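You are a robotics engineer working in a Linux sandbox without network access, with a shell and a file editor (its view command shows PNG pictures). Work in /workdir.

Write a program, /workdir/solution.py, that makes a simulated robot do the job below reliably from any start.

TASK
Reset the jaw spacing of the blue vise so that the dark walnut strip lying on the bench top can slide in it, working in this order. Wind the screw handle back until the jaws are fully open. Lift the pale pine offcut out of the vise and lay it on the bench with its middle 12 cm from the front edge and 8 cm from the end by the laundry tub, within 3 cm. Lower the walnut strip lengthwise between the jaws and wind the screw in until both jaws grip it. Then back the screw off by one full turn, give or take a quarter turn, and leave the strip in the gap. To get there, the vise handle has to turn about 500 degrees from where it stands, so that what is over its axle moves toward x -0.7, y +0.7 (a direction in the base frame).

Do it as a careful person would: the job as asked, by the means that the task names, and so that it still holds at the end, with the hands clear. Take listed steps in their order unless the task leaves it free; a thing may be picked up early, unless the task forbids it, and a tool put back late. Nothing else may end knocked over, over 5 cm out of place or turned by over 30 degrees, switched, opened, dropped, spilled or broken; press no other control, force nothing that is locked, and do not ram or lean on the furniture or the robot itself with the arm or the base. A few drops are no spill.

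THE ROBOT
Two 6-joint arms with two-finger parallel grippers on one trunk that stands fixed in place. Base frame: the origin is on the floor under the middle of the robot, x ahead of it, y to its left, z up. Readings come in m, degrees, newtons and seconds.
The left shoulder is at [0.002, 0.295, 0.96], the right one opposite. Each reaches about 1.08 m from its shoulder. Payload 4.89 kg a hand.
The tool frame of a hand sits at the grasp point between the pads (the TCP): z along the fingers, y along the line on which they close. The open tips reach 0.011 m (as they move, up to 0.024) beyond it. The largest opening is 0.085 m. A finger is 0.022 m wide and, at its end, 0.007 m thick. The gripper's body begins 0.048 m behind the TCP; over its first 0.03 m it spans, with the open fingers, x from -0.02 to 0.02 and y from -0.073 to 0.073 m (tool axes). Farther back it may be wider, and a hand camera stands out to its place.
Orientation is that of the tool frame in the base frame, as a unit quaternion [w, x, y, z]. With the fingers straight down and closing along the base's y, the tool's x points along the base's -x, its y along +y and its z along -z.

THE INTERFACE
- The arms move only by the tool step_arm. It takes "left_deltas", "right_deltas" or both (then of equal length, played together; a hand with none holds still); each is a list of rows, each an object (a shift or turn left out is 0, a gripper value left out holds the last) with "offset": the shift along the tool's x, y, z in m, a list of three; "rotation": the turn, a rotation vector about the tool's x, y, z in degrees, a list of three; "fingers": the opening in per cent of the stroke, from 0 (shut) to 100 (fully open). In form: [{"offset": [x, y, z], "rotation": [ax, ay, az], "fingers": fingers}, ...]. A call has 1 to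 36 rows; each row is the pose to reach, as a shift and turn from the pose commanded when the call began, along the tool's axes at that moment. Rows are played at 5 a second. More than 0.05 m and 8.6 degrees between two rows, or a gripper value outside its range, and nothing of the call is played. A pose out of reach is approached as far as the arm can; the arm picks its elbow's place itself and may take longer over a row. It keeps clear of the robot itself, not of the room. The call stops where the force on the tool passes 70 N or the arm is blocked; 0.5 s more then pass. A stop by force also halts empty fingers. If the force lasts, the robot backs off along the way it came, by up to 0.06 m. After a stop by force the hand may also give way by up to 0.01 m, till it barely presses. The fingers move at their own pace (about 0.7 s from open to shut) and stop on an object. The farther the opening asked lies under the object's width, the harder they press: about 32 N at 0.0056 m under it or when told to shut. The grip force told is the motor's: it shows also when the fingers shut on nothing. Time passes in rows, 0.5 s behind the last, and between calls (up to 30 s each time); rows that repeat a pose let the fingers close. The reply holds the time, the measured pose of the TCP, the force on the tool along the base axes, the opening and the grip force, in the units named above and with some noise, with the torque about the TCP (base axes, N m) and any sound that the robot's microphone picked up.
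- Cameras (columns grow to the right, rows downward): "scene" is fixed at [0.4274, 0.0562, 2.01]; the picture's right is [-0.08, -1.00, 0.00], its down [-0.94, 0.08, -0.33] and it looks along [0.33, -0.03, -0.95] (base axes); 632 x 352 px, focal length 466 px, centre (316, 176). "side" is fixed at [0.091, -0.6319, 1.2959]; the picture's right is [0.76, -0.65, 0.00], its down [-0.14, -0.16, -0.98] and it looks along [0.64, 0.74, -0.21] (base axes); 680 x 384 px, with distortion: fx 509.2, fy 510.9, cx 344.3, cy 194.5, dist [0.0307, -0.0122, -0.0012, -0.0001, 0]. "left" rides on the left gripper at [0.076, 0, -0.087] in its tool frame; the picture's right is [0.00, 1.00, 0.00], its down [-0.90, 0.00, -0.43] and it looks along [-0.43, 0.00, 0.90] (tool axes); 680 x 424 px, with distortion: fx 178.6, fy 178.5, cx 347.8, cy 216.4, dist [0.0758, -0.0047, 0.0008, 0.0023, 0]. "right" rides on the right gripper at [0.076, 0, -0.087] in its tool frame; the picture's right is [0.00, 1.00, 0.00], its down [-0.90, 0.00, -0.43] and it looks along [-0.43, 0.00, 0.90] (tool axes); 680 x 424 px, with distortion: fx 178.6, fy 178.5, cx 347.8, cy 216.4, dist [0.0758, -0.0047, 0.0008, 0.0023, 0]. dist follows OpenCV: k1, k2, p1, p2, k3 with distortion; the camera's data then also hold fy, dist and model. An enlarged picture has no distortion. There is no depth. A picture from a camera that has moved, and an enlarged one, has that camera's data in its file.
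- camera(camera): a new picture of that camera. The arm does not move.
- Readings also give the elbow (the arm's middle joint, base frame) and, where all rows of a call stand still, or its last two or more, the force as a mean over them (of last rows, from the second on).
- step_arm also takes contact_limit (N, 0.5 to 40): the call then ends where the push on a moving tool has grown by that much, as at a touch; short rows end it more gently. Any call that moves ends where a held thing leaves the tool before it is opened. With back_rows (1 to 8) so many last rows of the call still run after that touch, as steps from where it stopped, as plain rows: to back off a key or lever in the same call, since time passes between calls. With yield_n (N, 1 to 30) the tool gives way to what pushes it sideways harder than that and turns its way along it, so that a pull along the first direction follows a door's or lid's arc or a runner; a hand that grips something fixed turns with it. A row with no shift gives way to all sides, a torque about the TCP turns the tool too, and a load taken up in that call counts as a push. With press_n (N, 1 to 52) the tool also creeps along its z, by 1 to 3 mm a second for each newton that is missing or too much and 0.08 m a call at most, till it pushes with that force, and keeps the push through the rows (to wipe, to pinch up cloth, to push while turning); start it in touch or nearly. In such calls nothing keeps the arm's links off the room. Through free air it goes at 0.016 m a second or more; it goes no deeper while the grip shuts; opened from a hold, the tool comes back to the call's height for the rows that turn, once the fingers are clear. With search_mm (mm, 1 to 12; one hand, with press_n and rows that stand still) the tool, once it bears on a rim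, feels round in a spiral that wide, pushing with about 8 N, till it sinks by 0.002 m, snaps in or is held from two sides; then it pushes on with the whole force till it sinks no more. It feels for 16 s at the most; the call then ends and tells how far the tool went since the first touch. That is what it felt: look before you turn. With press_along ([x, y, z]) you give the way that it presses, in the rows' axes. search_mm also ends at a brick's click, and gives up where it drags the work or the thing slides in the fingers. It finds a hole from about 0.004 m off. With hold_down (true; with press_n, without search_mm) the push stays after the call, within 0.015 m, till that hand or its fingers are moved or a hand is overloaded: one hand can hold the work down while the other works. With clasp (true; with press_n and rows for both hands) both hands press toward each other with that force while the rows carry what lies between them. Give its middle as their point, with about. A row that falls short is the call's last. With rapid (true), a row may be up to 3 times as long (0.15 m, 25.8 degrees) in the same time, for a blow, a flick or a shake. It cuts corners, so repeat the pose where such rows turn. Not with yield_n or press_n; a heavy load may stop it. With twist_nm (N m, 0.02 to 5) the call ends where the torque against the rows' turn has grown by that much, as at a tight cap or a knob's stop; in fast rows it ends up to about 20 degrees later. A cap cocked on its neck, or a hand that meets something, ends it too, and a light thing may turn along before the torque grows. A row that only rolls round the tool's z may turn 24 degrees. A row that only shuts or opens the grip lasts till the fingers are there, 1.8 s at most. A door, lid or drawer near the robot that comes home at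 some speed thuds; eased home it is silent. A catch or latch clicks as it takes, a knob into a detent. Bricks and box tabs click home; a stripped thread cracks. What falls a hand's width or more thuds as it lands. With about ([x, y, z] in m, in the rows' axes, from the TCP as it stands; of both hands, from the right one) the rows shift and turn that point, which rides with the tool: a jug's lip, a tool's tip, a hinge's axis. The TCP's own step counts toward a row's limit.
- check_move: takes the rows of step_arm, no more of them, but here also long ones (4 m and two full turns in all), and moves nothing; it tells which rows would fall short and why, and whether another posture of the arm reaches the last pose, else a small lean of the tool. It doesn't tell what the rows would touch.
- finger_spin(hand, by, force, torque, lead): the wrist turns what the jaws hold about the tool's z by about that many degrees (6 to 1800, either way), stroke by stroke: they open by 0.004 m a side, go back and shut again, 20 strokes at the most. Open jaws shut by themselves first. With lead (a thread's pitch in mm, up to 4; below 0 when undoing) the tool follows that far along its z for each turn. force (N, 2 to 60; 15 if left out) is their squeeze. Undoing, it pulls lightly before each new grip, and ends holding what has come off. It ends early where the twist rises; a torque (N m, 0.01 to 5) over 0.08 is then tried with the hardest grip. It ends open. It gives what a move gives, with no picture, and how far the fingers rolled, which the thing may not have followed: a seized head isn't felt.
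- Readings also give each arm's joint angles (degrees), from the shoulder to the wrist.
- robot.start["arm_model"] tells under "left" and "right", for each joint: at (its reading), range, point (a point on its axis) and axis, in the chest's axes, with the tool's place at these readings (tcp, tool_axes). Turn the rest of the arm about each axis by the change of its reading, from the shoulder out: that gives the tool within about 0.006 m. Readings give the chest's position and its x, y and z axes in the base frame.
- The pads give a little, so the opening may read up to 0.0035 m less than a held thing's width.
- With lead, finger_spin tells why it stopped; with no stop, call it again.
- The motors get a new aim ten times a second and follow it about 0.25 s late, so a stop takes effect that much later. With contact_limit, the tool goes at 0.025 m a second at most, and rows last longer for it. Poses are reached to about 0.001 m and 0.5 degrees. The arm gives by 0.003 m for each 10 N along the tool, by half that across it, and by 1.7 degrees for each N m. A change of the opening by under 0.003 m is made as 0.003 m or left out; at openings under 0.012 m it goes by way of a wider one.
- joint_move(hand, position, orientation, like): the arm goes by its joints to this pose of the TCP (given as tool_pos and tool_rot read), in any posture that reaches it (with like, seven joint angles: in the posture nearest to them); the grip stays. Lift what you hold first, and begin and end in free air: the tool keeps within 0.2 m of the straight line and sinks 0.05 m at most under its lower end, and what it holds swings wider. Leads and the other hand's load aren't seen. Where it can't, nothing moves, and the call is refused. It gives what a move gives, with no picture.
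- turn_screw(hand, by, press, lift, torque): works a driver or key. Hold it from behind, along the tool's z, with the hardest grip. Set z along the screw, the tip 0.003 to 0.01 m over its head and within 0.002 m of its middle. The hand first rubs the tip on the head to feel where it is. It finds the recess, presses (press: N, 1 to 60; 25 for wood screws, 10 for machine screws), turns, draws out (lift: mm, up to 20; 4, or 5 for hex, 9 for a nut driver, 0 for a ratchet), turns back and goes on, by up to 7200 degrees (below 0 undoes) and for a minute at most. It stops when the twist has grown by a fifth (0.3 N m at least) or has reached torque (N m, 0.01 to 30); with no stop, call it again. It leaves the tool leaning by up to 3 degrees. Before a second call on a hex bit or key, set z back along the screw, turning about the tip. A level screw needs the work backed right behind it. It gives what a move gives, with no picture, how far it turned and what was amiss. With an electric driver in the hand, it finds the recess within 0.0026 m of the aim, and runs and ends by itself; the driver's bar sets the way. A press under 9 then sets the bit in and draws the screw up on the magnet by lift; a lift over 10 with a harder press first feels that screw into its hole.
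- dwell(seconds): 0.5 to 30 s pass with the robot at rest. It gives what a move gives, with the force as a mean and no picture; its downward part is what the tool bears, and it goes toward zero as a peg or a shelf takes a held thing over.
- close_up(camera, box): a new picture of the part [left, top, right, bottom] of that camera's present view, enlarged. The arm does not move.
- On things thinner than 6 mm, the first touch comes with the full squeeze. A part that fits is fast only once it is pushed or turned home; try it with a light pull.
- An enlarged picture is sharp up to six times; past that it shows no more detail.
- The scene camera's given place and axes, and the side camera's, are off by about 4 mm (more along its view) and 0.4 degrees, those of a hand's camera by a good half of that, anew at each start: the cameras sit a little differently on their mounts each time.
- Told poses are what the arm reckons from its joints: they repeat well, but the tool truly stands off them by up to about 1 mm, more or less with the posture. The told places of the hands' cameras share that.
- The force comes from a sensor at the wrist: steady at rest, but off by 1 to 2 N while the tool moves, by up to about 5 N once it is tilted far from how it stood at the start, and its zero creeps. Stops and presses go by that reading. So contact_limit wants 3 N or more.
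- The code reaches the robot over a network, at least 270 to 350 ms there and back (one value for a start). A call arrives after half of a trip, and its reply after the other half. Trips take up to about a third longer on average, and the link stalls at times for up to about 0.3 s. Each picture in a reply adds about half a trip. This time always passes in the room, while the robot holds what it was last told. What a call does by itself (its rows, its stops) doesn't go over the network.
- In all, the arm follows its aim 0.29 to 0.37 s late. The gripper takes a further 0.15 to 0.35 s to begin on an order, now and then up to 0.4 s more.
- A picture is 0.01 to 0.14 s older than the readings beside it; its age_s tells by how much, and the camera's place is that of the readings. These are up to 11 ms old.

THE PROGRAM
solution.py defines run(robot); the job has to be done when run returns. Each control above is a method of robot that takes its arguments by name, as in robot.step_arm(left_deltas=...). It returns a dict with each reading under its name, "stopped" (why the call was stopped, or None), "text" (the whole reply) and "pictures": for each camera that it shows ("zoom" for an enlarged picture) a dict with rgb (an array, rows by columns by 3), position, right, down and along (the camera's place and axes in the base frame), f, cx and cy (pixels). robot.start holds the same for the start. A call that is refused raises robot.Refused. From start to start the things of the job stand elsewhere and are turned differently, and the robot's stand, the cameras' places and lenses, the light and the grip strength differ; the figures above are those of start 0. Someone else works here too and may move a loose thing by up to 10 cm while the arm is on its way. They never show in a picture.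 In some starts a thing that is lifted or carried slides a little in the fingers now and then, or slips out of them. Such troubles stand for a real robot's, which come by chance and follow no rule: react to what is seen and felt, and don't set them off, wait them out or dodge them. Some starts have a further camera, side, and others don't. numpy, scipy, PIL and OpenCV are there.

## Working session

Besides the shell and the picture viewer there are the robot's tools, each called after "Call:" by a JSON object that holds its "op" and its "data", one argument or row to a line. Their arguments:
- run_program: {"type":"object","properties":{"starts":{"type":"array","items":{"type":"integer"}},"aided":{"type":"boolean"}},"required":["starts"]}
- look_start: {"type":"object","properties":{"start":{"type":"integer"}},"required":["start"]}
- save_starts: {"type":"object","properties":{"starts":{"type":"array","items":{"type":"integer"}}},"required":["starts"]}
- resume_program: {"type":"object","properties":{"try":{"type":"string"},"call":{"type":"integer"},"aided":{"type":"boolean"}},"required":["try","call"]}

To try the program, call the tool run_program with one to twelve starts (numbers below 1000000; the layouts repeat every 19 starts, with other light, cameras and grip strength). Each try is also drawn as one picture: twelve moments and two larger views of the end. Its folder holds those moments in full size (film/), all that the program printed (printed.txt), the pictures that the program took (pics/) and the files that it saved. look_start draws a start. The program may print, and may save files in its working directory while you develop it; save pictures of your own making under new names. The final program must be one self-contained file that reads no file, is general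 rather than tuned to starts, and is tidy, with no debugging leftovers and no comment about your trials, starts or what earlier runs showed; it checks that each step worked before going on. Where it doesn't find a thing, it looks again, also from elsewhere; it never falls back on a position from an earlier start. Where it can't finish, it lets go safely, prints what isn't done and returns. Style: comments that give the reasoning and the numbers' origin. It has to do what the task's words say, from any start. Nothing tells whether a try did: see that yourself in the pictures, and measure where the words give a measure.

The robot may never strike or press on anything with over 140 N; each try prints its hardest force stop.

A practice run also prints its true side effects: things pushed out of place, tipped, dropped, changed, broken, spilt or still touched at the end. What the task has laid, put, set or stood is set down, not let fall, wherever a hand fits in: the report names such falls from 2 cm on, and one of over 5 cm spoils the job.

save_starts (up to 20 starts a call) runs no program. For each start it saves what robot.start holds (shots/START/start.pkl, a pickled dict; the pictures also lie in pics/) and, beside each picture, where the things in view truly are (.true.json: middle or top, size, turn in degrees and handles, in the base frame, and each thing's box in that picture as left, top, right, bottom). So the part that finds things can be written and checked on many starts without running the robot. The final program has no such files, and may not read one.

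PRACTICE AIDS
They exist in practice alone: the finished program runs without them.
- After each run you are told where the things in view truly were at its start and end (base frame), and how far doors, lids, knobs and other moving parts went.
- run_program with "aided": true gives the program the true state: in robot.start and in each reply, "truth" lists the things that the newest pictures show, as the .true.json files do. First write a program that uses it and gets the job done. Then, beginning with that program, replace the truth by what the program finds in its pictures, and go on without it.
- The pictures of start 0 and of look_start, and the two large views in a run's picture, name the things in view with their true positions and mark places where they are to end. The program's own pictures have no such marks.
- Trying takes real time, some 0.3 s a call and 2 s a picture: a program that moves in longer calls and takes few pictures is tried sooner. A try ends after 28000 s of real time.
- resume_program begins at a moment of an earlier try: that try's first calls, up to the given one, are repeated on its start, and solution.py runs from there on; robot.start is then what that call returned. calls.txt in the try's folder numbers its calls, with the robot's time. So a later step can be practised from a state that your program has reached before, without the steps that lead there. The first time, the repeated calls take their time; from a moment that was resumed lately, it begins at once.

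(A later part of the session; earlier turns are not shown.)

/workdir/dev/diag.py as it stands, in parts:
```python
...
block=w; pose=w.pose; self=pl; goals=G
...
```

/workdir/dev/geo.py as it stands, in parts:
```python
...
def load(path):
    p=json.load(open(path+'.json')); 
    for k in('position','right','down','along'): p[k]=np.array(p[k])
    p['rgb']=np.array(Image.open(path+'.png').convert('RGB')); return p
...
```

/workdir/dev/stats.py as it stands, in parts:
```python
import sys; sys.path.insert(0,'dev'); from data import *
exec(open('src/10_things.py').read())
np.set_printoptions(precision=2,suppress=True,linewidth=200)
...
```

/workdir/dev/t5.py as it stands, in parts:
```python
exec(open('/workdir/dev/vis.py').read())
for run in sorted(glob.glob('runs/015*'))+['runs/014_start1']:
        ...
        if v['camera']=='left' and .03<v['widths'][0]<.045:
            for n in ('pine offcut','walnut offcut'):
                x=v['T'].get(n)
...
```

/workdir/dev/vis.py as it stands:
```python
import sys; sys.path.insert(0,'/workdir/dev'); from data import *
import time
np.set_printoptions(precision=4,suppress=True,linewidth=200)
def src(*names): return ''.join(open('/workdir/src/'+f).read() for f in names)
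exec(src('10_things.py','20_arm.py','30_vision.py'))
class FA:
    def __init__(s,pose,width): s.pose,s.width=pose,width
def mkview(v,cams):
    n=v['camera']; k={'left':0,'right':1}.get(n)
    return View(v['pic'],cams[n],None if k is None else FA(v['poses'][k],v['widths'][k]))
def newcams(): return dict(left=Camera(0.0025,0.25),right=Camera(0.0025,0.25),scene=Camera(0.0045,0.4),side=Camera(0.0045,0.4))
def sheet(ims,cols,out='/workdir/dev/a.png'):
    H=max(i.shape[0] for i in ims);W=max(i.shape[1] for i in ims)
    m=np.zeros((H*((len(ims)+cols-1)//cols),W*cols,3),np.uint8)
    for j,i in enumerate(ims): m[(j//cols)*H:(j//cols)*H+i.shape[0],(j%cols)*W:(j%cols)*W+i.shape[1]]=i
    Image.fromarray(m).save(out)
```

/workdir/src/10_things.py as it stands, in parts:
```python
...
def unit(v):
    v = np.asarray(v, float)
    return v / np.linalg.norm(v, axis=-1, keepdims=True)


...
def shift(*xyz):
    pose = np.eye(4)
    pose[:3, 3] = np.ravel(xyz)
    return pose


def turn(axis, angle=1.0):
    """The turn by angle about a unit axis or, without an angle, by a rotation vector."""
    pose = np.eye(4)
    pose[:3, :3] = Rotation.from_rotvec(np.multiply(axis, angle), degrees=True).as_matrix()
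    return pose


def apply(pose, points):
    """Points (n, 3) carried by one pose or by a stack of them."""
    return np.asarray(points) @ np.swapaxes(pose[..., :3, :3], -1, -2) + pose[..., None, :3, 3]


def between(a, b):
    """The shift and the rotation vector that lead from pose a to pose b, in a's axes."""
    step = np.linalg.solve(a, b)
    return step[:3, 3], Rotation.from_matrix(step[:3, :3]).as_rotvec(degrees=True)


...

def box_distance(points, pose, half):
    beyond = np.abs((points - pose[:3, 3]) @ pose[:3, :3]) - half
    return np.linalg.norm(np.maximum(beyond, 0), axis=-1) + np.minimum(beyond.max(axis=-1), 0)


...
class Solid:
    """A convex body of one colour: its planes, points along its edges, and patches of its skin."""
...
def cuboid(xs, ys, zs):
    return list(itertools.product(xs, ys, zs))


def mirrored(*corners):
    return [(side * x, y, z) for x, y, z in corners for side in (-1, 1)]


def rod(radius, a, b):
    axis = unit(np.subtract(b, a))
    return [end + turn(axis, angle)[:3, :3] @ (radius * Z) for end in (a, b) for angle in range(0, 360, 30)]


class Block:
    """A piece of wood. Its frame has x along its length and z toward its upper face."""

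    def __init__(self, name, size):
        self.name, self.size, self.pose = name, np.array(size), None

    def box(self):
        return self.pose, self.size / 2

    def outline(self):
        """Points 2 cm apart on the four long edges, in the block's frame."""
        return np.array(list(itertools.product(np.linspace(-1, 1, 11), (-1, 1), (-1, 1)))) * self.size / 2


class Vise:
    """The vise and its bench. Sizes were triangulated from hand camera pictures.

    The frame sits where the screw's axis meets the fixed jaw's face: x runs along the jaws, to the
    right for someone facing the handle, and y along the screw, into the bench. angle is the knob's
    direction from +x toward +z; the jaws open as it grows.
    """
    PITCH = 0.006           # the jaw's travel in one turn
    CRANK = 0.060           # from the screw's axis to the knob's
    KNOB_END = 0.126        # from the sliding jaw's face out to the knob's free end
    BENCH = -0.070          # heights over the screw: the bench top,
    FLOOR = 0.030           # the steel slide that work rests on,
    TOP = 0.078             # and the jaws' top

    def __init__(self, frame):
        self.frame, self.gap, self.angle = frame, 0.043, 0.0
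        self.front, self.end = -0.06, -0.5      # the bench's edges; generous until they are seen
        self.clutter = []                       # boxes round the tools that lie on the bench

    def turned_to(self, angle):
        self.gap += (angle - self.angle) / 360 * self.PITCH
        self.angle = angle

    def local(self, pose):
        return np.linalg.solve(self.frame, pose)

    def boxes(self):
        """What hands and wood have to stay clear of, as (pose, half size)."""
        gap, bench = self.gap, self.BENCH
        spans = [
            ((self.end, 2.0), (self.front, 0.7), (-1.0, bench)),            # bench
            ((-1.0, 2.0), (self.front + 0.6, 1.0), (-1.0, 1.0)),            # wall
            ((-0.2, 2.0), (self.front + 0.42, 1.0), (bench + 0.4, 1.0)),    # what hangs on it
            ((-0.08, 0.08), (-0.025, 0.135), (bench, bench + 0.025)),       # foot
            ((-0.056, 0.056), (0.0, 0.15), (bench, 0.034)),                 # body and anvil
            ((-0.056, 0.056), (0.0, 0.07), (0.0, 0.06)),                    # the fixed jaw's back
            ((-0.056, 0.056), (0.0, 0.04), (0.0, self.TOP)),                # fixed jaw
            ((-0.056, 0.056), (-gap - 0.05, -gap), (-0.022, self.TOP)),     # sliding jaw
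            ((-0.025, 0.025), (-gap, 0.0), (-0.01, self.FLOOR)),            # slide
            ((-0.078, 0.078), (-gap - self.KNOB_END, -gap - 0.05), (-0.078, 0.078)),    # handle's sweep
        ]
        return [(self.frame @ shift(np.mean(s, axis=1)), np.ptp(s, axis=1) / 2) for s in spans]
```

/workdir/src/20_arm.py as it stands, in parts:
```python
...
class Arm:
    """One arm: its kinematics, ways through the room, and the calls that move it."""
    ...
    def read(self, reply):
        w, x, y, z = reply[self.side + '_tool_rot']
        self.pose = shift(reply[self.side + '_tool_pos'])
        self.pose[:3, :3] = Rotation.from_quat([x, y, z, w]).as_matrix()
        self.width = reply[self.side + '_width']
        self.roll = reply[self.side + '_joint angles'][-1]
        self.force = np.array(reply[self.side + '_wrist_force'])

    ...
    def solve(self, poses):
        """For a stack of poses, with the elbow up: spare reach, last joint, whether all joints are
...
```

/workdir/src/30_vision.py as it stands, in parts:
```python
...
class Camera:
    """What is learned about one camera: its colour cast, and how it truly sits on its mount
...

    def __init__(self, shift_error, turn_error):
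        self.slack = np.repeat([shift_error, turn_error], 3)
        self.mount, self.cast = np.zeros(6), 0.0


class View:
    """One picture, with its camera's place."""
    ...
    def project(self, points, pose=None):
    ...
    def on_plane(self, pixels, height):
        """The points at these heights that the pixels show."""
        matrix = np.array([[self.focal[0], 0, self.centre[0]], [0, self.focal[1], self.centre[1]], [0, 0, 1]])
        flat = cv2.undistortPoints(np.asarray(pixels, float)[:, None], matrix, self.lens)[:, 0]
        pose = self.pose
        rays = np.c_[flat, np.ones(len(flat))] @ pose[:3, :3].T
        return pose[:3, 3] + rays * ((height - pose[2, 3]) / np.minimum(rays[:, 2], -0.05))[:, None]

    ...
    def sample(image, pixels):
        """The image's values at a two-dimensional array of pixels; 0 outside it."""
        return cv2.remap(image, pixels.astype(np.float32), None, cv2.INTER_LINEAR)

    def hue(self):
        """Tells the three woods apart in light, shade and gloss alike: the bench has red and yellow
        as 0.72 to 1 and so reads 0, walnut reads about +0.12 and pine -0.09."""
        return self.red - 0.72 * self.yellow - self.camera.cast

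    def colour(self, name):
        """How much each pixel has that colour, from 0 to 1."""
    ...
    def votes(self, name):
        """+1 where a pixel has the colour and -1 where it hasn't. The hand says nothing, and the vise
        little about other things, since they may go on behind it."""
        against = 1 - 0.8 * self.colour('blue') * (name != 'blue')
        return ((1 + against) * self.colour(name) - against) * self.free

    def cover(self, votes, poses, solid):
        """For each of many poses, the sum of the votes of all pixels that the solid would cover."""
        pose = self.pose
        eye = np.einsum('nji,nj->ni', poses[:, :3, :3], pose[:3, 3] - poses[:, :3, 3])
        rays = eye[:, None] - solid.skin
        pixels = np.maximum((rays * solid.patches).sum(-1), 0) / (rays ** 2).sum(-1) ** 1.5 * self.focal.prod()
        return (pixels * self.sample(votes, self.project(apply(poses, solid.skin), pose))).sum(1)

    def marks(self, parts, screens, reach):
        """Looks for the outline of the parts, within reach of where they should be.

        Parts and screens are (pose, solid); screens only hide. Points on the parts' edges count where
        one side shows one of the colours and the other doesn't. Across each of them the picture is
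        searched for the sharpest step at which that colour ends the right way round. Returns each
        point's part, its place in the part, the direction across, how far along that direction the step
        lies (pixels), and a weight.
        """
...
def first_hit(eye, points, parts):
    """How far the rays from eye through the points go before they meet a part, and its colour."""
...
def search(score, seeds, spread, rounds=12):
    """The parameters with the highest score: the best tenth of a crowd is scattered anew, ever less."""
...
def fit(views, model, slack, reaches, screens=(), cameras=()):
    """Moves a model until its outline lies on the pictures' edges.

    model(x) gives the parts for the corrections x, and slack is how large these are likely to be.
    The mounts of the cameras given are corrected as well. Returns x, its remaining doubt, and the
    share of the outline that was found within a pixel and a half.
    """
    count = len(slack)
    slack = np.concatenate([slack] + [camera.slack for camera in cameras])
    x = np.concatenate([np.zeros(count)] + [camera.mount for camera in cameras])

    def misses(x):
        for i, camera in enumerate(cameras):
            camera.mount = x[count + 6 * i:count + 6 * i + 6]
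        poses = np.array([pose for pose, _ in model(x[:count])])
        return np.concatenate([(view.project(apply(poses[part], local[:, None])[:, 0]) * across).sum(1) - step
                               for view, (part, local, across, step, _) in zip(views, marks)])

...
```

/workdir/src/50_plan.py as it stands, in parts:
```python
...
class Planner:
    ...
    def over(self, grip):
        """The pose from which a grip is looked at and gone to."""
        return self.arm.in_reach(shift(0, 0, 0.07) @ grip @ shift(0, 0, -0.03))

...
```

View /workdir/dev/a.png

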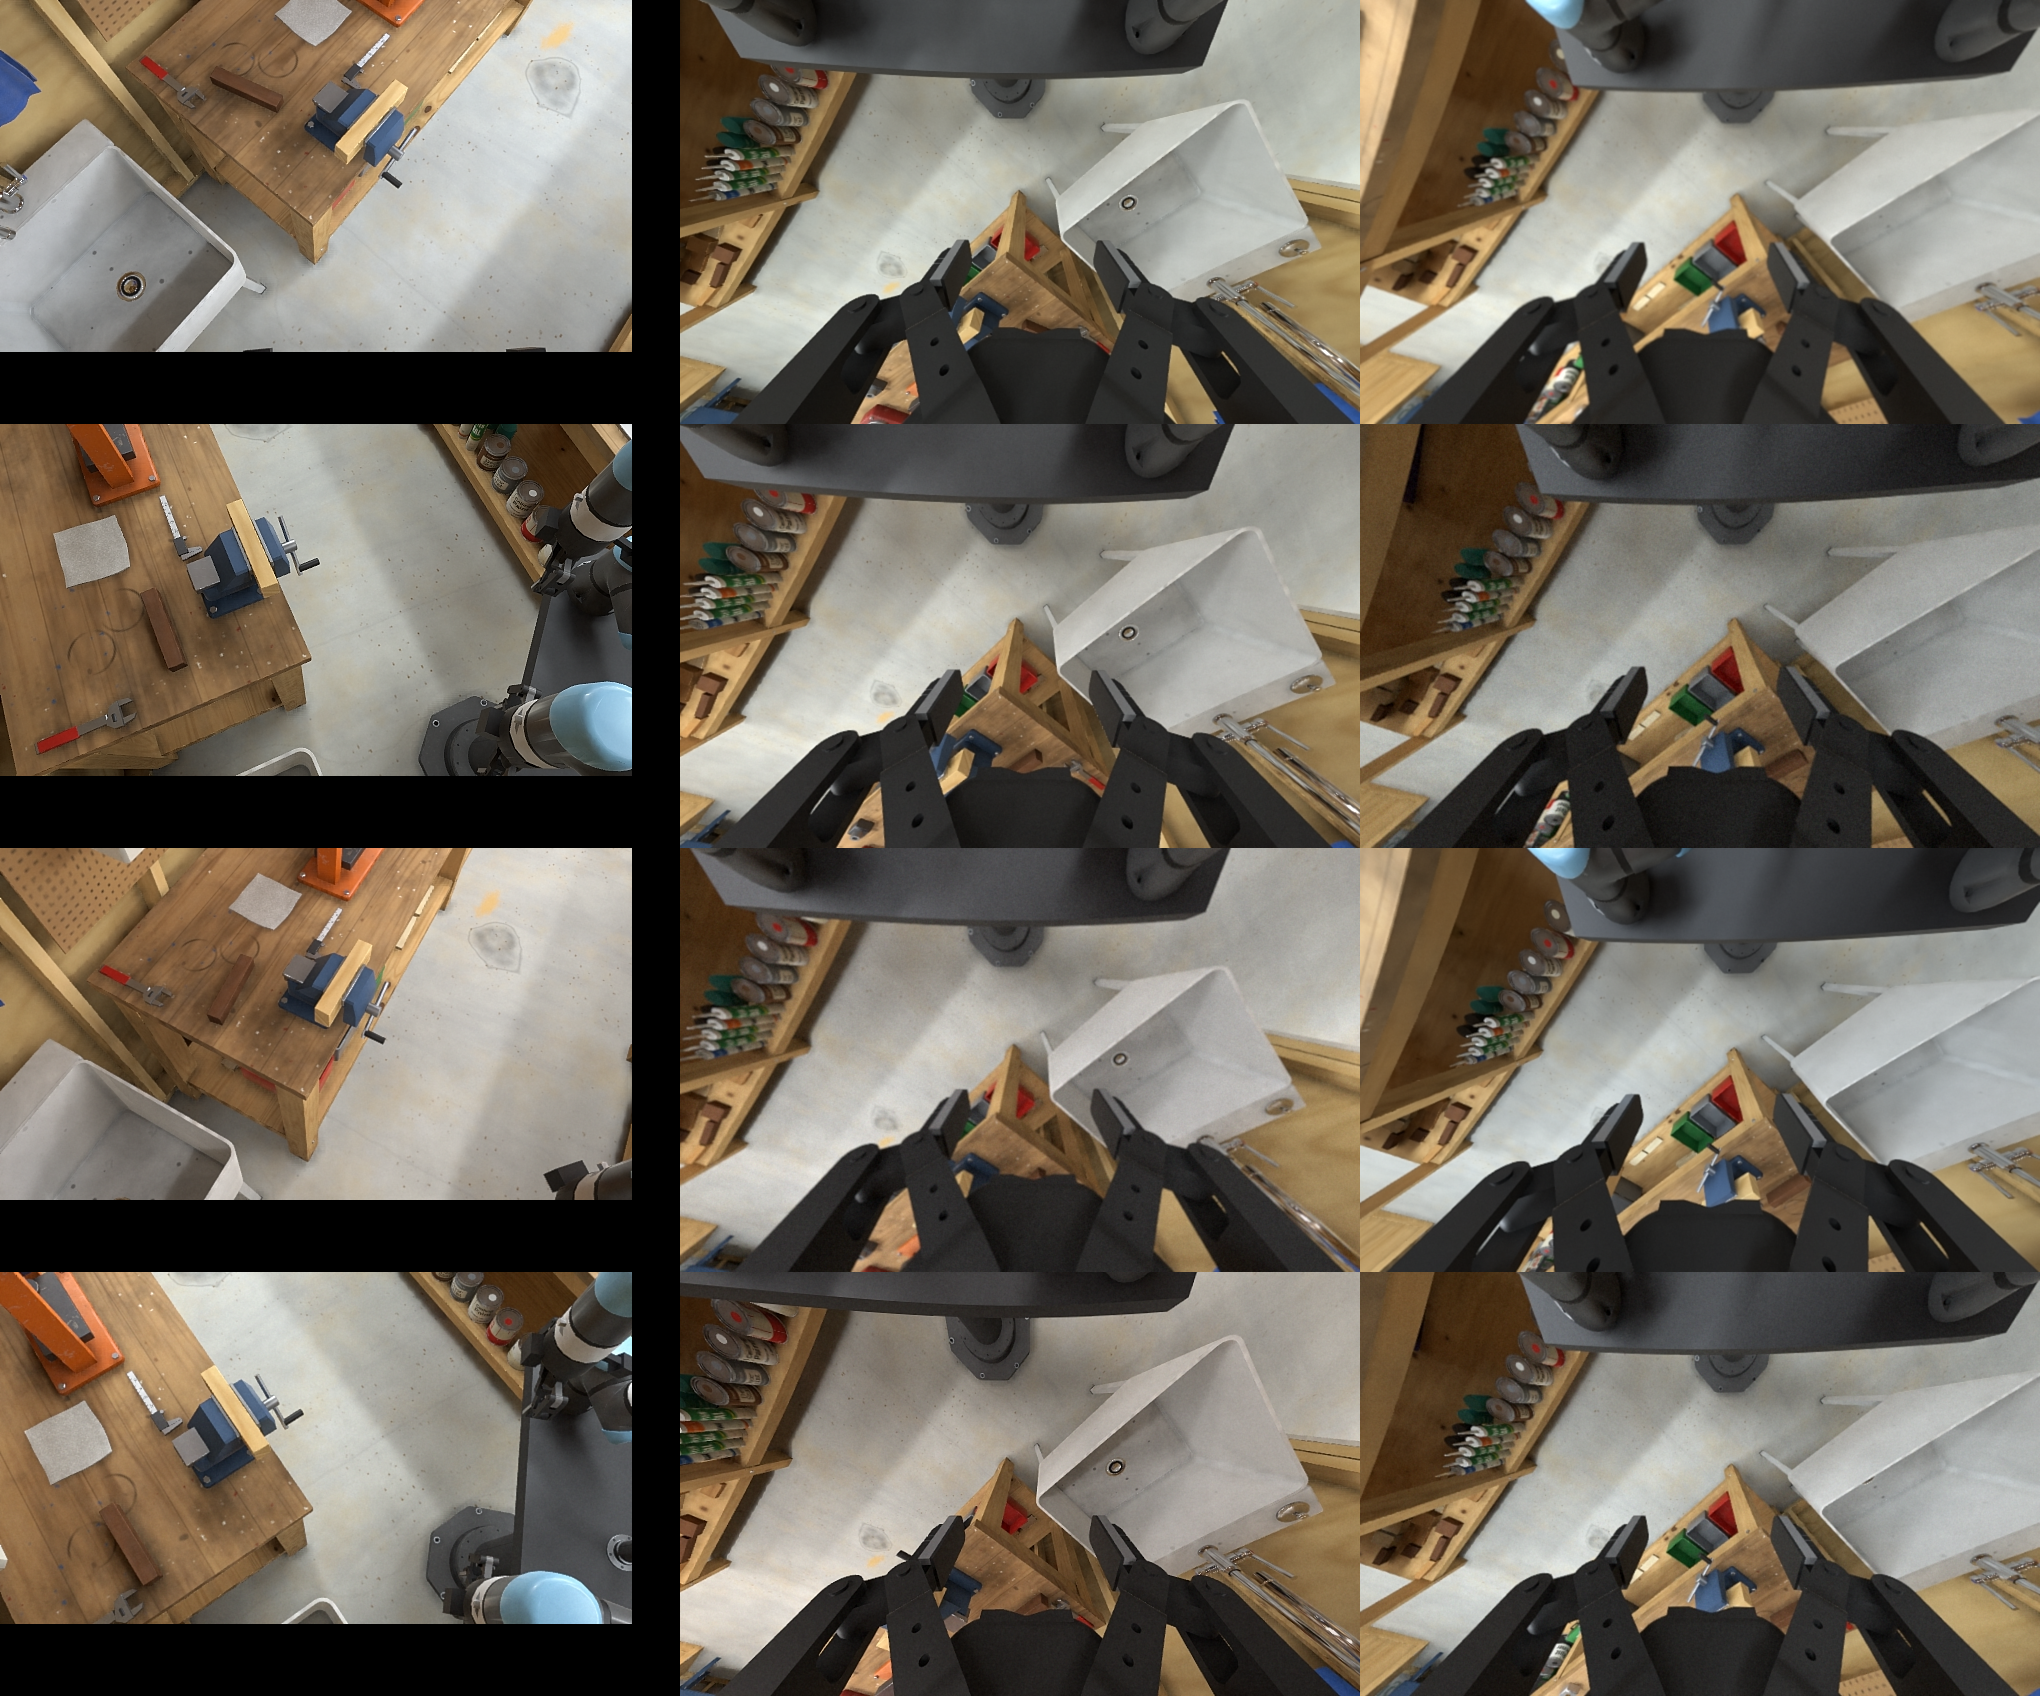

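```bash
cd /workdir; python3 - <<'E'
s=open('src/10_things.py').read()
s=s.replace('''def apply(pose, points):''','''def moves(rows):
    """A stack of poses from rows of a shift and a rotation vector."""
    rows = np.asarray(rows, float)
    poses = np.tile(np.eye(4), (len(rows), 1, 1))
    poses[:, :3, 3] = rows[:, :3]
    poses[:, :3, :3] = Rotation.from_rotvec(rows[:, 3:], degrees=True).as_matrix()
    return poses


def apply(pose, points):''')
a=s.index('class Block:'); b=s.index('    def __init__(self, frame):')
s=s[:a]+'''class Block:
    """A piece of wood. Its frame has x along its length and z toward its upper face."""

    def __init__(self, name, colour, size):
        self.name, self.colour, self.size, self.pose = name, colour, np.array(size), None

    def box(self):
        return self.pose, self.size / 2

    def solid(self):
        return Solid(self.colour, cuboid(*[(-half, half) for half in self.size / 2]), 0.008)

    def settle(self, pose):
        """Take a pose that was seen, relabelling the faces if the block has rolled over."""
        quarters = int(np.argmax([(pose @ turn(X, 90 * k))[2, 2] for k in range(4)]))
        pose = pose @ turn(X, 90 * quarters)
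        if quarters % 2:
            self.size = self.size[[0, 2, 1]]
        if self.pose is not None and pose[:3, 0] @ self.pose[:3, 0] < 0:
            pose = pose @ turn(Z, 180)
        self.pose = pose

    def outline(self):
        """Points 2 cm apart on the four long edges, in the block's frame."""
        return np.array(list(itertools.product(np.linspace(-1, 1, 11), (-1, 1), (-1, 1)))) * self.size / 2


class Vise:
    """The vise and its bench. Sizes were triangulated from hand camera pictures.

    The frame sits where the screw's axis meets the fixed jaw's face: x runs along the jaws, to the
    right for someone facing the handle, and y along the screw, into the bench. angle is the knob's
    direction from +x toward +z; the jaws open as it grows.
    """
    PITCH = 0.006           # the jaw's travel in one turn
    CRANK = 0.060           # from the screw's axis to the knob's
    KNOB_END = 0.120        # from the sliding jaw's face out to the knob's free end
    BENCH = -0.070          # heights over the screw: the bench top,
    FLOOR = 0.030           # the steel slide that work rests on,
    TOP = 0.080             # and the jaws' top
    SLIDE = 0.024           # half the slide's width

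    # Bare steel mirrors the room, so it has no colour to go by; it only hides what is behind it.
    FOOT = Solid('blue', mirrored(*[(x, y, z) for z in (BENCH, -0.054)
                                    for x, y in ((0.067, -0.018), (0.0715, -0.013), (0.0715, 0.126), (0.067, 0.13))]))
    FIXED_JAW = Solid('blue', mirrored((0.05, 0.007, TOP), (0.05, 0.037, TOP), (0.055, 0.007, 0.076),
                                       (0.055, 0.04, 0.076), (0.055, 0.007, 0.02), (0.055, 0.086, 0.02)))
    SLIDING_JAW = Solid('blue', mirrored((0.05, -0.007, TOP), (0.05, -0.0295, TOP), (0.055, -0.007, 0.076),
                                         (0.055, -0.0305, 0.076), (0.055, -0.042, 0.035), (0.055, -0.042, -0.02),
                                         (0.055, -0.007, -0.02), (0.05, -0.042, -0.026), (0.05, -0.007, -0.026)))
    KNOB = Solid('black', rod(0.0087, (CRANK, -0.071, 0), (CRANK, -KNOB_END, 0)), 0.004)
    FIXED = [FOOT, FIXED_JAW,
             Solid('blue', mirrored((0.038, -0.003, -0.055), (0.038, 0.1, -0.055),
                                    (0.038, -0.003, 0.028), (0.038, 0.125, 0.028))),       # body
             Solid(None, cuboid((-0.057, 0.057), (0, 0.007), (0.058, TOP))),               # jaw plate
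             Solid(None, cuboid((-0.035, 0.035), (0.074, 0.131), (0.027, 0.035)))]         # anvil
    SLIDING = [SLIDING_JAW,
               Solid(None, cuboid((-0.057, 0.057), (-0.007, 0), (0.058, TOP))),            # jaw plate
               Solid(None, cuboid((-SLIDE, SLIDE), (-0.007, 0.06), (-0.012, FLOOR)))]      # slide
    TURNING = [KNOB,
               Solid(None, rod(0.0137, (0, -0.04, 0), (0, -0.079, 0))),                    # hub
               Solid(None, rod(0.0055, (-0.075, -0.066, 0), (0.075, -0.066, 0)))]          # bar

'''+s[b:]
s=s.replace('''    def boxes(self):
        """What hands''','''    def parts(self, change=np.zeros(6)):
        """The solids with their poses, after a change of x, y, z, heading, gap and angle."""
        frame = self.frame @ shift(change[:3]) @ turn(Z, change[3])
        jaw = frame @ shift(0, -self.gap - change[4], 0)
        handle = jaw @ turn(Y, -self.angle - change[5])
        return [(pose, solid) for pose, solids in ((frame, self.FIXED), (jaw, self.SLIDING), (handle, self.TURNING))
                for solid in solids]

    def correct(self, change):
        self.frame = self.frame @ shift(change[:3]) @ turn(Z, change[3])
        self.gap, self.angle = self.gap + change[4], self.angle + change[5]

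    def bench_points(self, xs, ys):
        """A grid of points on the bench top, with one row for each y."""
        return apply(self.frame, np.stack(np.meshgrid(xs, ys, self.BENCH), -1)[:, :, 0])

    def boxes(self):
        """What hands''')
s=s.replace("((-0.078, 0.078), (-gap - self.KNOB_END, -gap - 0.05)","((-0.078, 0.078), (-gap - self.KNOB_END - 0.004, -gap - 0.05)")
s=s.replace("((-0.056, 0.056), (0.0, 0.15), (bench, 0.034))","((-0.056, 0.056), (0.0, 0.14), (bench, 0.035))")
open('src/10_things.py','w').write(s)

s=open('src/30_vision.py').read()
s=s.replace('''    def __init__(self, shift_error, turn_error):
        self.slack = np.repeat([shift_error, turn_error], 3)
''','''    def __init__(self, shift_error, turn_error):
        self.slack = np.r_[np.multiply([0.7, 0.7, 1.7], shift_error), [0.7 * turn_error] * 3]   # more along the view
''')
s=s.replace('''        """+1 where a pixel has the colour and -1 where it hasn't. The hand says nothing, and the vise
        little about other things, since they may go on behind it."""
        against = 1 - 0.8 * self.colour('blue') * (name != 'blue')
''','''        """+1 where a pixel has the colour and -1 where it hasn't. The hand says nothing. What is not
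        wood says little against a block, which may go on behind the vise or an arm."""
        against = 0.3 + 0.7 * self.colour('wood') if name in ('pine', 'walnut') else 1
''')
s=s.replace('''    def marks(self, parts''','''    def filled(self, part, screens):
        """How many pixels of a part should be in sight, and how many of those have its colour."""
        pose, solid = part
        eye, points = self.pose[:3, 3], apply(pose, solid.skin)
        far = np.linalg.norm(points - eye, axis=1)
        area = np.maximum(((eye - points) * (solid.patches @ pose[:3, :3].T)).sum(1), 0) / far ** 3 * self.focal.prod()
        pixels = self.project(points)[None]
        area *= self.sample(self.free, pixels)[0] * (first_hit(eye, points, screens)[0] > far - 0.003)
        return area.sum(), area @ self.sample(self.colour(solid.colour), pixels)[0]

    def marks(self, parts''')
s=s.replace("    slack = np.concatenate([slack] + [camera.slack for camera in cameras])\n","    slack = np.maximum(np.concatenate([slack] + [camera.slack for camera in cameras]), 1e-7)\n")
open('src/30_vision.py','w').write(s)
E
cat > src/35_eyes.py <<'E'


class Eyes:
    """Finds the vise, its bench and the wood in the cameras' pictures."""

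    def __init__(self, robot, arms, blocks):
        self.robot, self.arms, self.blocks = robot, {arm.side: arm for arm in arms}, blocks
        # The mounts' errors are those of the data sheet.
        self.cameras = {'scene': Camera(0.004, 0.4), 'left': Camera(0.0022, 0.22), 'right': Camera(0.0022, 0.22)}
        self.vise = None
        self.random = np.random.default_rng(0)

    def look(self, name):
        view = View(self.robot.camera(camera=name)['pictures'][name], self.cameras[name], self.arms.get(name))
        if self.vise:
            self.balance(view)
        return view

    def balance(self, view):
        """Take the camera's colour cast from the bench top, if it is seen from above."""
        points = self.vise.bench_points(np.arange(-0.24, 0.25, 0.01), np.arange(0, 0.36, 0.01))
        pixels = view.project(points)
        bare = view.sample(view.colour('wood') * view.free, pixels) > 0.9
        bare &= unit(view.pose[:3, 3] - points)[..., 2] > 0.35
        if bare.sum() > 300:
            view.camera.cast += float(np.median(view.sample(view.hue(), pixels)[bare]))

    def screens(self, without=None):
        return [(block.pose, block.solid()) for block in self.blocks if block is not without and block.pose is not None]

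    def spots(self, view, colour, height, count):
        """Random points, at these heights, that show the colour."""
        rows, columns = np.nonzero(view.colour(colour) * view.free > 0.6)
        if not len(rows):
            return np.zeros((0, 3))
        return view.on_plane(self.random.choice(np.c_[columns, rows], count), height)

    # -- the vise and the bench

    def find_vise(self, views, pine):
        """The vise, roughly: the place in reach of both arms where pine lies between blue jaws."""
        count = 20000
        spots = self.spots(views[0], 'blue', self.random.uniform(0.75, 1.2, count), count)
        for arm in self.arms.values():
            spots = spots[np.linalg.norm(spots - arm.base, axis=1) < 1.15]
        spots = spots[spots[:, 0] > 0.45][:6000]        # nearer than that, blue is the robot's own
        if not len(spots):
            return None
        seeds = np.c_[spots - 0.04 * Z, np.zeros((len(spots), 2)), self.random.uniform(-180, 180, len(spots))]
        gap = pine.size[1] + 0.002
        parts = [(np.eye(4), Vise.FOOT), (np.eye(4), Vise.FIXED_JAW), (shift(0, -gap, 0), Vise.SLIDING_JAW),
                 (shift(0, -gap / 2, Vise.FLOOR + pine.size[2] / 2), pine.solid())]
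        votes = [(view, view.votes(solid.colour), pose, solid) for view in views for pose, solid in parts]
        best, _ = search(lambda x: sum(view.cover(image, moves(x) @ pose, solid) for view, image, pose, solid in votes),
                         seeds, (0.015, 0.015, 0.025, 0, 0, 12))
        self.vise = Vise(moves([best])[0])
        self.vise.gap, pine.pose = gap, self.vise.frame @ parts[-1][0]
        for view in views:
            self.balance(view)
        return self.vise

    def find_knob(self, views):
        """Set the handle's angle to where the knob is seen, within half a turn of where it was."""
        vise = self.vise
        changes = np.arange(-180, 180, 3)
        poses = vise.frame @ shift(0, -vise.gap, 0) @ moves([(0, 0, 0, 0, -vise.angle - by, 0) for by in changes])
        score = sum(np.maximum(view.cover(view.votes('black'), poses, vise.KNOB), 0) for view in views)
        if score.max() > 0:
            vise.turned_to(vise.angle + changes[np.argmax(score)])
        return score.max() > 0

    def measure_vise(self, views, pine, reaches, calibrate):
        """Lay the outline of the vise, and of the pine on its slide, on the pictures; returns the share
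        of it that was found. Hand views rolled half a turn apart see a camera's mounting error with
        opposite signs, so with calibrate the same fit also tells how the cameras sit."""
        vise, solid = self.vise, pine.solid()
        seat = vise.local(pine.pose)

        def model(x):
            parts = vise.parts(x[:6])
            return parts + [(parts[0][0] @ seat @ shift(x[6], x[7], 0) @ turn(Z, x[8]), solid)]

        cameras = [c for c in self.cameras.values() if calibrate and any(view.camera is c for view in views)]
        x, doubt, share = fit(views, model, (0.02, 0.02, 0.03, 5, 0.005, 5, 0.02, 0.003, 1), reaches, cameras=cameras)
        pine.pose = model(x)[-1][0]
        vise.correct(x[:6])
        self.doubt = doubt
        return share

    def bench_edge(self, views, points, places):
        """Of the places that the rows of points stand for, the one where wood ends; None if that
        isn't in sight. Only a camera over the bench has the floor, not the bench's side, beyond it."""
        votes = 0
        for view in views:
            clear = first_hit(view.pose[:3, 3], points.reshape(-1, 3), self.vise.parts() + self.screens())[0]
            votes += (view.sample(view.votes('wood'), view.project(points))
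                      * np.isinf(clear).reshape(points.shape[:2])).mean(1)
        total = np.cumsum(votes)
        edge = int(np.argmax(total))
        # At least 4 mm worth of rows must show wood before the edge, and floor behind it.
        seen = min(total[edge] - total[max(edge - 20, 0)], total[edge] - total[edge:edge + 20].min()) > 4
        return places[edge] if seen else None

    def find_bench(self, views):
        """The front edge, and the end by the tub, which is the left one for someone at the vise."""
        vise = self.vise
        ys, xs = np.arange(0, -0.2, -0.001), np.arange(-0.09, -0.6, -0.001)
        front = self.bench_edge(views, vise.bench_points(np.arange(-0.2, 0.2, 0.005), ys), ys)
        end = self.bench_edge(views, vise.bench_points(xs, np.arange(0, 0.12, 0.004)).swapaxes(0, 1), xs)
        if front is None or end is None:
            return False
        vise.front, vise.end = front, end
        return True

    def find_clutter(self, view):
        """Boxes round what lies on the bench and isn't wood. Hand tools are under 15 mm thick."""
        vise, cell = self.vise, 0.004
        corner = np.array([vise.end + 0.01, vise.front + 0.01])
        points = vise.bench_points(np.arange(corner[0], 0.22, cell), np.arange(corner[1], 0.45, cell))
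        hidden = np.isfinite(first_hit(view.pose[:3, 3], points.reshape(-1, 3), vise.parts() + self.screens())[0])
        hidden = cv2.dilate(hidden.reshape(points.shape[:2]).astype(np.uint8), np.ones((5, 5)))
        other = (view.sample(view.votes('wood'), view.project(points)) < -0.2) & (hidden == 0)
        other = cv2.morphologyEx(other.astype(np.uint8), cv2.MORPH_OPEN, np.ones((2, 2)))       # specks of paint
        vise.clutter = []
        for contour in cv2.findContours(other, cv2.RETR_EXTERNAL, cv2.CHAIN_APPROX_SIMPLE)[0]:
            centre, size, angle = cv2.minAreaRect(contour)
            if max(size) * cell > 0.02:
                pose = vise.frame @ shift(*(corner + np.multiply(centre, cell)), vise.BENCH) @ turn(Z, angle)
                vise.clutter.append((pose, np.r_[np.add(size, 1) * cell / 2, 0.015]))

    # -- the wood

    def match(self, block, views, origin, seeds, spread, allowed):
        """The pose, as a move from origin, that best explains the block's colour, and how convincing
        it is, from 0 to 1. spread tells which ways the block may move, and allowed which poses count."""
        solid, screens = block.solid(), self.vise.parts() + self.screens(block)
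        votes = [view.votes(block.colour) for view in views]

        def score(x):
            poses = origin @ moves(x)
            total = sum(view.cover(image, poses, solid) for view, image in zip(views, votes))
            # A slight pull toward the last known place settles what the picture leaves open.
            pull = 0 if block.pose is None else np.linalg.norm(poses[:, :3, 3] - block.pose[:3, 3], axis=1)
            return np.where(allowed(poses), total * (1 - 0.5 * np.minimum(pull, 0.1)), -np.inf)

        best, pixels = search(score, seeds, spread)
        if pixels < 150:
            return origin, 0.0
        rough = origin @ moves([best])[0]
        x, _, share = fit(views, lambda x: [(rough @ moves([x])[0], solid)], np.multiply(spread, 0.5),
                          (0.008, 0.004, 0.003), screens)
        pose = rough @ moves([x])[0]
        area, coloured = np.sum([view.filled((pose, solid), screens) for view in views], axis=0)
        return pose, share * coloured / max(area, 300)

    def find(self, block, views):
        """Look for the block lying flat on the bench, the slide or the jaws, and else any way up."""
        vise = self.vise
        inverse = np.linalg.inv(vise.frame)
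        whole = ((vise.end - 0.02, 0.5), (vise.front - 0.1, 0.5))
        supports = [(vise.BENCH, (whole[0], (vise.front, 0.5))),
                    (vise.FLOOR, ((-0.06, 0.06), (-vise.gap + 0.012, -0.012))),
                    (vise.TOP, ((-0.07, 0.07), (-vise.gap - 0.04, 0.045)))]
        rolls = (0,) if block.size[1] == block.size[2] else (0, 90)
        guesses = [(floor + block.size[2 - roll // 90] / 2, roll, area, 0) for roll in rolls for floor, area in supports]
        guesses += [(0.0, 0, whole, 1)]
        found = []
        for height, roll, area, free in guesses:
            low, high = np.transpose(area + ((vise.BENCH + 0.015, vise.TOP + 0.06),))

            def allowed(poses):
                centres = apply(inverse, poses[:, :3, 3])
                return ((centres >= low) & (centres <= high)).all(1)

            ...
E
echo
```

```text
(no output)
```

```bash
cd /workdir; python3 - <<'E'
s=open('src/35_eyes.py').read()
a=s.index('    # -- the wood')
s=s[:a]+'''    # -- the wood

    def match(self, block, solid, views, origin, seeds, spread, bounds=(-np.inf, np.inf)):
        """The pose, as a move from origin, that best explains the block's colour, and how convincing
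        it is, from 0 to 1. spread tells which ways the block may move, and bounds how far."""
        screens = self.vise.parts() + self.screens(block)
        votes = [view.votes(block.colour) for view in views]

        def inside(x):
            return ((x[:, :3] >= bounds[0]) & (x[:, :3] <= bounds[1])).all(1)

        def score(x):
            poses = origin @ moves(x)
            total = sum(view.cover(image, poses, solid) for view, image in zip(views, votes))
            # A slight pull toward the last known place settles what the picture leaves open.
            pull = 0 if block.pose is None else np.linalg.norm(poses[:, :3, 3] - block.pose[:3, 3], axis=1)
            return np.where(inside(x), total * (1 - 0.5 * np.minimum(pull, 0.1)), -np.inf)

        seeds = seeds[inside(seeds)][:1500]
        best, pixels = search(score, seeds, spread) if len(seeds) else (None, 0)
        if pixels < 100:
            return origin, 0.0
        rough = origin @ moves([best])[0]
        x, _, share = fit(views, lambda x: [(rough @ moves([x])[0], solid)], np.multiply(spread, 0.5),
                          (0.008, 0.004, 0.003), screens)
        pose = rough @ moves([x])[0]
        area, coloured = np.sum([view.filled((pose, solid), screens) for view in views], axis=0)
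        return pose, share * coloured / max(area, 200)

    def find(self, block, view):
        """Look for the block lying flat on the bench, the slide or the jaws, and else any way up."""
        vise, count = self.vise, 8000
        supports = [(vise.BENCH, (vise.end, vise.front), (0.5, 0.5)),
                    (vise.FLOOR, (-0.06, 0.012 - vise.gap), (0.06, -0.012)),
                    (vise.TOP, (-0.07, -0.04 - vise.gap), (0.07, 0.045))]
        if block.pose is not None:      # where it was last, it most likely still is
            supports.sort(key=lambda support: abs(support[0] + block.size[2] / 2 - vise.local(block.pose)[2, 3]))
        rolls = (0,) if block.size[1] == block.size[2] else (0, 90)
        guesses = [(roll, floor + block.size[2 - roll // 90] / 2, low, high, 0)
                   for roll in rolls for floor, low, high in supports]
        guesses.append((0, 0.03, (vise.end, vise.front - 0.08), (0.5, 0.5), 1))
        best, sure = None, 0.3
        for roll, height, low, high, tilted in guesses:
            lying = Block(block.name, block.colour, block.size[[0, 2, 1]] if roll else block.size)
            heights = height + tilted * self.random.uniform(-0.08, 0.08, count)
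            spots = self.spots(view, block.colour, vise.frame[2, 3] + heights, count)
            turns = self.random.uniform(-1, 1, spots.shape) * (45 * tilted, 30 * tilted, 90)
            seeds = np.c_[apply(np.linalg.inv(vise.frame), spots), turns]
            seeds[:, 2] = heights[:len(seeds)]
            pose, quality = self.match(block, lying.solid(), [view], vise.frame, seeds,
                                       (0.015, 0.015, 0.015 * tilted, 12 * tilted, 12 * tilted, 8),
                                       (low + (vise.BENCH + 0.012,), high + (0.15,)))
            self.log.append((roll, round(height, 3), round(quality, 2)))
            if quality - 0.1 * tilted > sure:       # more freedom always fits a little better
                best, sure = pose @ turn(X, -roll), quality
            if sure > 0.6:
                break
        if best is not None:
            block.settle(best)
        return best is not None

    def find_held(self, block, view, tool):
        """Look for the block between the pads, where it can only have slid along them or turned."""
        held = np.linalg.solve(tool, block.pose)
        reach = (0.03, 0, 0.03, 0, 25, 0)
        # Moves count from the TCP, along the block's axes.
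        origin = tool @ held @ shift(np.linalg.inv(held)[:3, 3] * [1, 0, 1])
        ...
'''
open('src/35_eyes.py','w').write(s)
E
```

```text
(no output)
```

```bash
cd /workdir; python3 - <<'E'
s=open('src/35_eyes.py').read()
a=s.index('    def find_held')
s=s[:a]+'''    def find_held(self, block, view, tool):
        """Look for the block between the pads, where it can only have slid along them or turned."""
        origin = squared(block.pose, tool)
        seeds = self.random.normal(size=(1500, 6)) * (0.015, 0, 0.02, 0, 12, 0) * self.random.random((1500, 1)) * 2
        pose, quality = self.match(block, block.solid(), [view], origin, seeds, (0.01, 0.001, 0.01, 0, 5, 0.3))
        self.log.append(('held', round(quality, 2)))
        block.pose = squared(pose, tool) if quality > 0.3 else origin
        return quality > 0.3
'''
s=s.replace("        self.vise = None\n","        self.vise = None\n        self.log = []\n")
open('src/35_eyes.py','w').write(s)
s=open('src/10_things.py').read()
s=s.replace('''def box_distance(''','''def squared(pose, tool):
    """A block's pose once the pads have centred it and turned its sides flat against them."""
    held = np.linalg.solve(tool, pose)
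    along, across = unit(held[:3, 0] * [1, 0, 1]), np.sign(held[1, 1]) * Y
    held[:3] = np.transpose([along, across, np.cross(along, across), held[:3, 3] * [1, 0, 1]])
    return tool @ held


def box_distance(''')
open('src/10_things.py','w').write(s)
s=open('dev/vis.py').read()
s=s.replace("'30_vision.py')","'30_vision.py','35_eyes.py')")
s+='''
class FR:
    def __init__(s,start): s.start=start
def mkeyes(st):
    r=FR(st); arms=[Arm(r,'left'),Arm(r,'right')]
    pine=Block('pine offcut','pine',(0.22,0.038,0.06)); wal=Block('walnut strip','walnut',(0.2,0.038,0.038))
    return Eyes(r,arms,[pine,wal]),pine,wal
def truth_of(s):
    T={}
    for f in glob.glob(f'/workdir/shots/{s}/pics/*.true.json'):
        d=json.load(open(f)); d=d if isinstance(d,list) else d.get('things',d)
        T.update({x['name']:x for x in d})
    return T
def true_frame(T):
    piv=np.array(T['vise handle']['pivot']); u=(piv[0]-piv[1])/2**.5
    return turn(Z,-45)@shift(0.75 if u>.73 else .7,.573,.97)
def err(a,b):
    o,r=between(a,b); return '[%5.1f %5.1f %5.1f] [%5.1f %5.1f %5.1f]'%(*(o*1e3),*r)
def berr(x,pose):
    t=shift(x['centre'])@turn(Z,x['yaw'])
    if t[:3,0]@pose[:3,0]<0: t=t@turn(Z,180)
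    return err(t,pose)
def draw(view,parts,col=(0,255,0),im=None):
    im=view.rgb.astype(np.uint8).copy() if im is None else im
    for p,s in parts:
        for a in view.project(apply(p,s.edge)): cv2.circle(im,tuple(np.round(a).astype(int).tolist()),0,col,-1)
    return im
'''
open('dev/vis.py','w').write(s)
E
head -c 600 shots/3/pics/000_scene.true.json; echo
cat > dev/t6.py <<'E'
exec(open('/workdir/dev/vis.py').read())
ims=[]
for s in map(int,sys.argv[1:]):
    st=pickle.load(open(f'shots/{s}/start.pkl','rb')); T=truth_of(s); F=true_frame(T)
    eyes,pine,wal=mkeyes(st); t=time.time()
    views=[View(st['pictures'][n],eyes.cameras[n],eyes.arms.get(n)) for n in('scene','left','right')]
    vise=eyes.find_vise(views,pine); e1=err(F,vise.frame); t1=time.time()-t
    eyes.find_knob(views[:1]); a=vise.angle
    sh=eyes.measure_vise(views,pine,(.015,.01,.006,.004),False)
    vise.end,vise.front=(.45-(.75 if s%19==14 else .7)),-.053
    t=time.time(); ok=eyes.find(wal,views[0]); t2=time.time()-t
    eyes.find_clutter(views[0])
    print(s,e1,'->',err(F,vise.frame),'share %.2f gap %.1f ang %.0f %.0f'%(sh,vise.gap*1e3,a%360,vise.angle%360),'cast %.3f'%eyes.cameras['scene'].cast,ok and berr(T['walnut offcut'],wal.pose),eyes.log,'%.1f %.1f'%(t1,t2))
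    im=draw(views[0],vise.parts()+eyes.screens()); ims.append(draw(views[0],[(p,Solid(None,cuboid(*[(-h,h) for h in hs]))) for p,hs in vise.clutter],(255,0,255),im))
sheet(ims[:12],3)
E
python3 dev/t6.py $(seq 0 18)
```

```text
{"time_s": 0.0, "things": [{"name": "vise handle", "centre": [0.813, -0.161, 0.96], "handles": [[0.769, -0.156, 0.931]], "moves": "turns", "axis": [0.71, 0.71, 0.0], "pivot": [0.826, -0.164, 0.97], "now": 499.8, "shut_open": [0.0, 2820.0], "box": [370, 140, 405, 197]}, {"name": "pine offcut", "centre": [0.887, -0.103, 1.03], "size": [0.22, 0.038, 0.06], "yaw": 135.0, "tilt": 0, "foot_top_z": [1.0, 1.06], "box": [331, 98, 395, 172]}, {"name": "machine bench front", "top": [1.86, -0.969, 0.9], "size": [3.0, 0.2], "yaw": 135.0}, {"name": "walnut offcut", "centre": [1.054, 0.197, 0.919], "size": [
0 [ 13.4   1.4 -17.9] [  0.0   0.0   0.7] -> [  6.5  -1.2  -8.5] [  0.0  -0.0  -0.4] share 0.49 gap 41.2 ang 210 210 cast 0.011 [  1.7   7.8  -8.5] [  0.0  -0.0  -0.2] [(0, np.float64(-0.051), np.float64(0.91))] 8.8 0.5
1 [  6.8  -4.2  -5.0] [  0.0  -0.0  -1.2] -> [  3.5  -4.9  -3.7] [  0.0  -0.0  -0.3] share 0.72 gap 39.7 ang 216 218 cast 0.018 [ -1.2  -3.8  -3.7] [ -0.0  -0.0  -0.9] [(0, np.float64(-0.051), np.float64(0.95))] 8.6 0.5
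2 [ 19.0  11.4 -14.9] [  0.0   0.0   0.1] -> [ 12.8  10.2 -11.4] [  0.0  -0.0   0.1] share 0.67 gap 41.3 ang 210 212 cast 0.010 [ 14.9  14.1 -11.4] [  0.0  -0.0   0.0] [(0, np.float64(-0.051), np.float64(0.92))] 8.3 0.5
3 [  4.9  -4.6  -0.8] [  0.0  -0.0  -1.1] -> [  4.3  -4.3  -3.2] [  0.0  -0.0  -0.3] share 0.62 gap 40.2 ang 219 220 cast -0.020 [  4.3  -2.7  -3.2] [  0.0   0.0  -0.1] [(0, np.float64(-0.051), np.float64(0.91))] 8.0 0.5
4 [  3.6  -6.4   4.0] [  0.0  -0.0  -0.0] -> [ -4.3  -6.6   5.4] [  0.0  -0.0  -0.6] share 0.65 gap 39.2 ang 204 207 cast 0.011 [  7.8  -3.9   5.4] [  0.0  -0.0  -0.6] [(0, np.float64(-0.051), np.float64(0.89))] 8.2 0.5
5 [  7.1   3.8 -12.3] [  0.0   0.0   1.0] -> [  0.6   3.8  -5.9] [  0.0  -0.0  -0.2] share 0.62 gap 40.2 ang 201 204 cast -0.000 [  3.9  -3.1  -5.9] [ -0.0   0.0  -0.5] [(0, np.float64(-0.051), np.float64(0.82))] 8.7 0.5
6 [  8.9  -6.2  -0.7] [  0.0  -0.0  -0.0] -> [  0.5  -7.2   3.7] [  0.0  -0.0  -0.9] share 0.64 gap 39.1 ang 207 209 cast -0.014 [ -1.0  -8.4   3.7] [  0.0   0.0  -0.2] [(0, np.float64(-0.051), np.float64(0.9))] 8.2 0.5
7 [  4.6  -6.2   4.7] [  0.0  -0.0  -0.3] -> [ -2.9  -5.6  11.3] [  0.0  -0.0  -1.1] share 0.65 gap 39.6 ang 207 209 cast -0.003 [  1.2  -6.7  11.3] [  0.0   0.0  -0.1] [(0, np.float64(-0.051), np.float64(0.93))] 8.2 0.5
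8 [ -2.0   3.0 -11.4] [  0.0   0.0   0.4] -> [ -1.6   0.6  -1.9] [  0.0  -0.0  -0.2] share 0.57 gap 41.1 ang 201 201 cast 0.017 [ -9.7   0.6  -1.9] [  0.0   0.0   0.1] [(0, np.float64(-0.051), np.float64(0.91))] 8.3 0.5
9 [ 11.5   3.9  -4.2] [  0.0   0.0   1.4] -> [  7.9   4.7  -3.5] [  0.0  -0.0   0.7] share 0.68 gap 41.7 ang 201 204 cast 0.015 [  1.4   7.8  -3.5] [  0.0   0.0   1.0] [(0, np.float64(-0.051), np.float64(0.92))] 8.1 0.5
10 [ 25.3   8.9 -10.3] [  0.0  -0.0  -0.3] -> [ 26.6  10.5 -15.3] [  0.0  -0.0   0.2] share 0.61 gap 42.6 ang 219 218 cast -0.021 [ 26.7 -12.9 -15.3] [ -0.0  -0.0  -0.1] [(0, np.float64(-0.051), np.float64(0.95))] 8.4 0.5
11 [  2.0   1.6 -21.4] [  0.0  -0.0  -0.4] -> [ -2.2   2.5 -10.8] [  0.0  -0.0   0.3] share 0.52 gap 40.2 ang 204 199 cast 0.000 [ -5.8   6.3 -10.8] [  0.0  -0.0  -0.2] [(0, np.float64(-0.051), np.float64(0.93))] 8.5 0.5
12 [ 15.6   9.7  -6.9] [  0.0  -0.0  -0.2] -> [  5.3   6.3  -2.7] [  0.0  -0.0  -0.3] share 0.57 gap 41.4 ang 201 203 cast -0.034 [ 13.2   0.0  -2.7] [  0.0  -0.0  -0.3] [(0, np.float64(-0.051), np.float64(0.9))] 8.2 0.5
13 [  2.4   1.9  -2.1] [  0.0   0.0   0.2] -> [ -0.7   1.1   2.5] [  0.0  -0.0  -0.3] share 0.74 gap 39.8 ang 195 196 cast -0.005 [ -8.0   0.3   2.5] [  0.0   0.0  -0.7] [(0, np.float64(-0.051), np.float64(0.91))] 8.3 0.5
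14 [ 17.3   2.9 -10.2] [  0.0  -0.0  -0.5] -> [  3.5  -0.6   3.5] [  0.0  -0.0  -0.8] share 0.63 gap 40.9 ang 207 211 cast 0.028 [  8.5  -0.2   3.5] [  0.0   0.0  -0.7] [(0, np.float64(-0.051), np.float64(0.92))] 8.2 0.5
15 [ 13.9  -0.3  -2.4] [  0.0   0.0   0.9] -> [  4.7  -1.7   6.0] [  0.0  -0.0  -0.4] share 0.71 gap 40.9 ang 207 209 cast 0.017 [  4.3   1.3   6.0] [  0.0   0.0  -0.3] [(0, np.float64(-0.051), np.float64(0.9))] 8.2 0.5
16 [  3.2  -2.3  -0.5] [  0.0  -0.0  -0.6] -> [ -2.7  -4.7   3.7] [  0.0  -0.0  -0.4] share 0.60 gap 39.2 ang 39 39 cast 0.008 [ -5.0  -4.6   3.7] [  0.0   0.0   0.3] [(0, np.float64(-0.051), np.float64(0.89))] 8.4 0.5
17 [ 11.1  11.5 -21.9] [  0.0  -0.0  -1.5] -> [  2.5   2.8  -3.8] [  0.0  -0.0  -0.1] share 0.55 gap 40.4 ang 0 360 cast 0.006 [  2.6   5.1  -3.8] [  0.0   0.0  -0.4] [(0, np.float64(-0.051), np.float64(0.9))] 8.5 0.5
18 [ 24.2   7.7 -74.9] [  0.0  -0.0  -0.1] -> [  8.4   1.5 -51.1] [  0.0  -0.0   0.2] share 0.30 gap 43.0 ang 0 0 cast 0.002 [  5.4   8.3 -51.1] [ -0.0  -0.0  -0.1] [(0, np.float64(-0.051), np.float64(0.94))] 7.9 0.5
```

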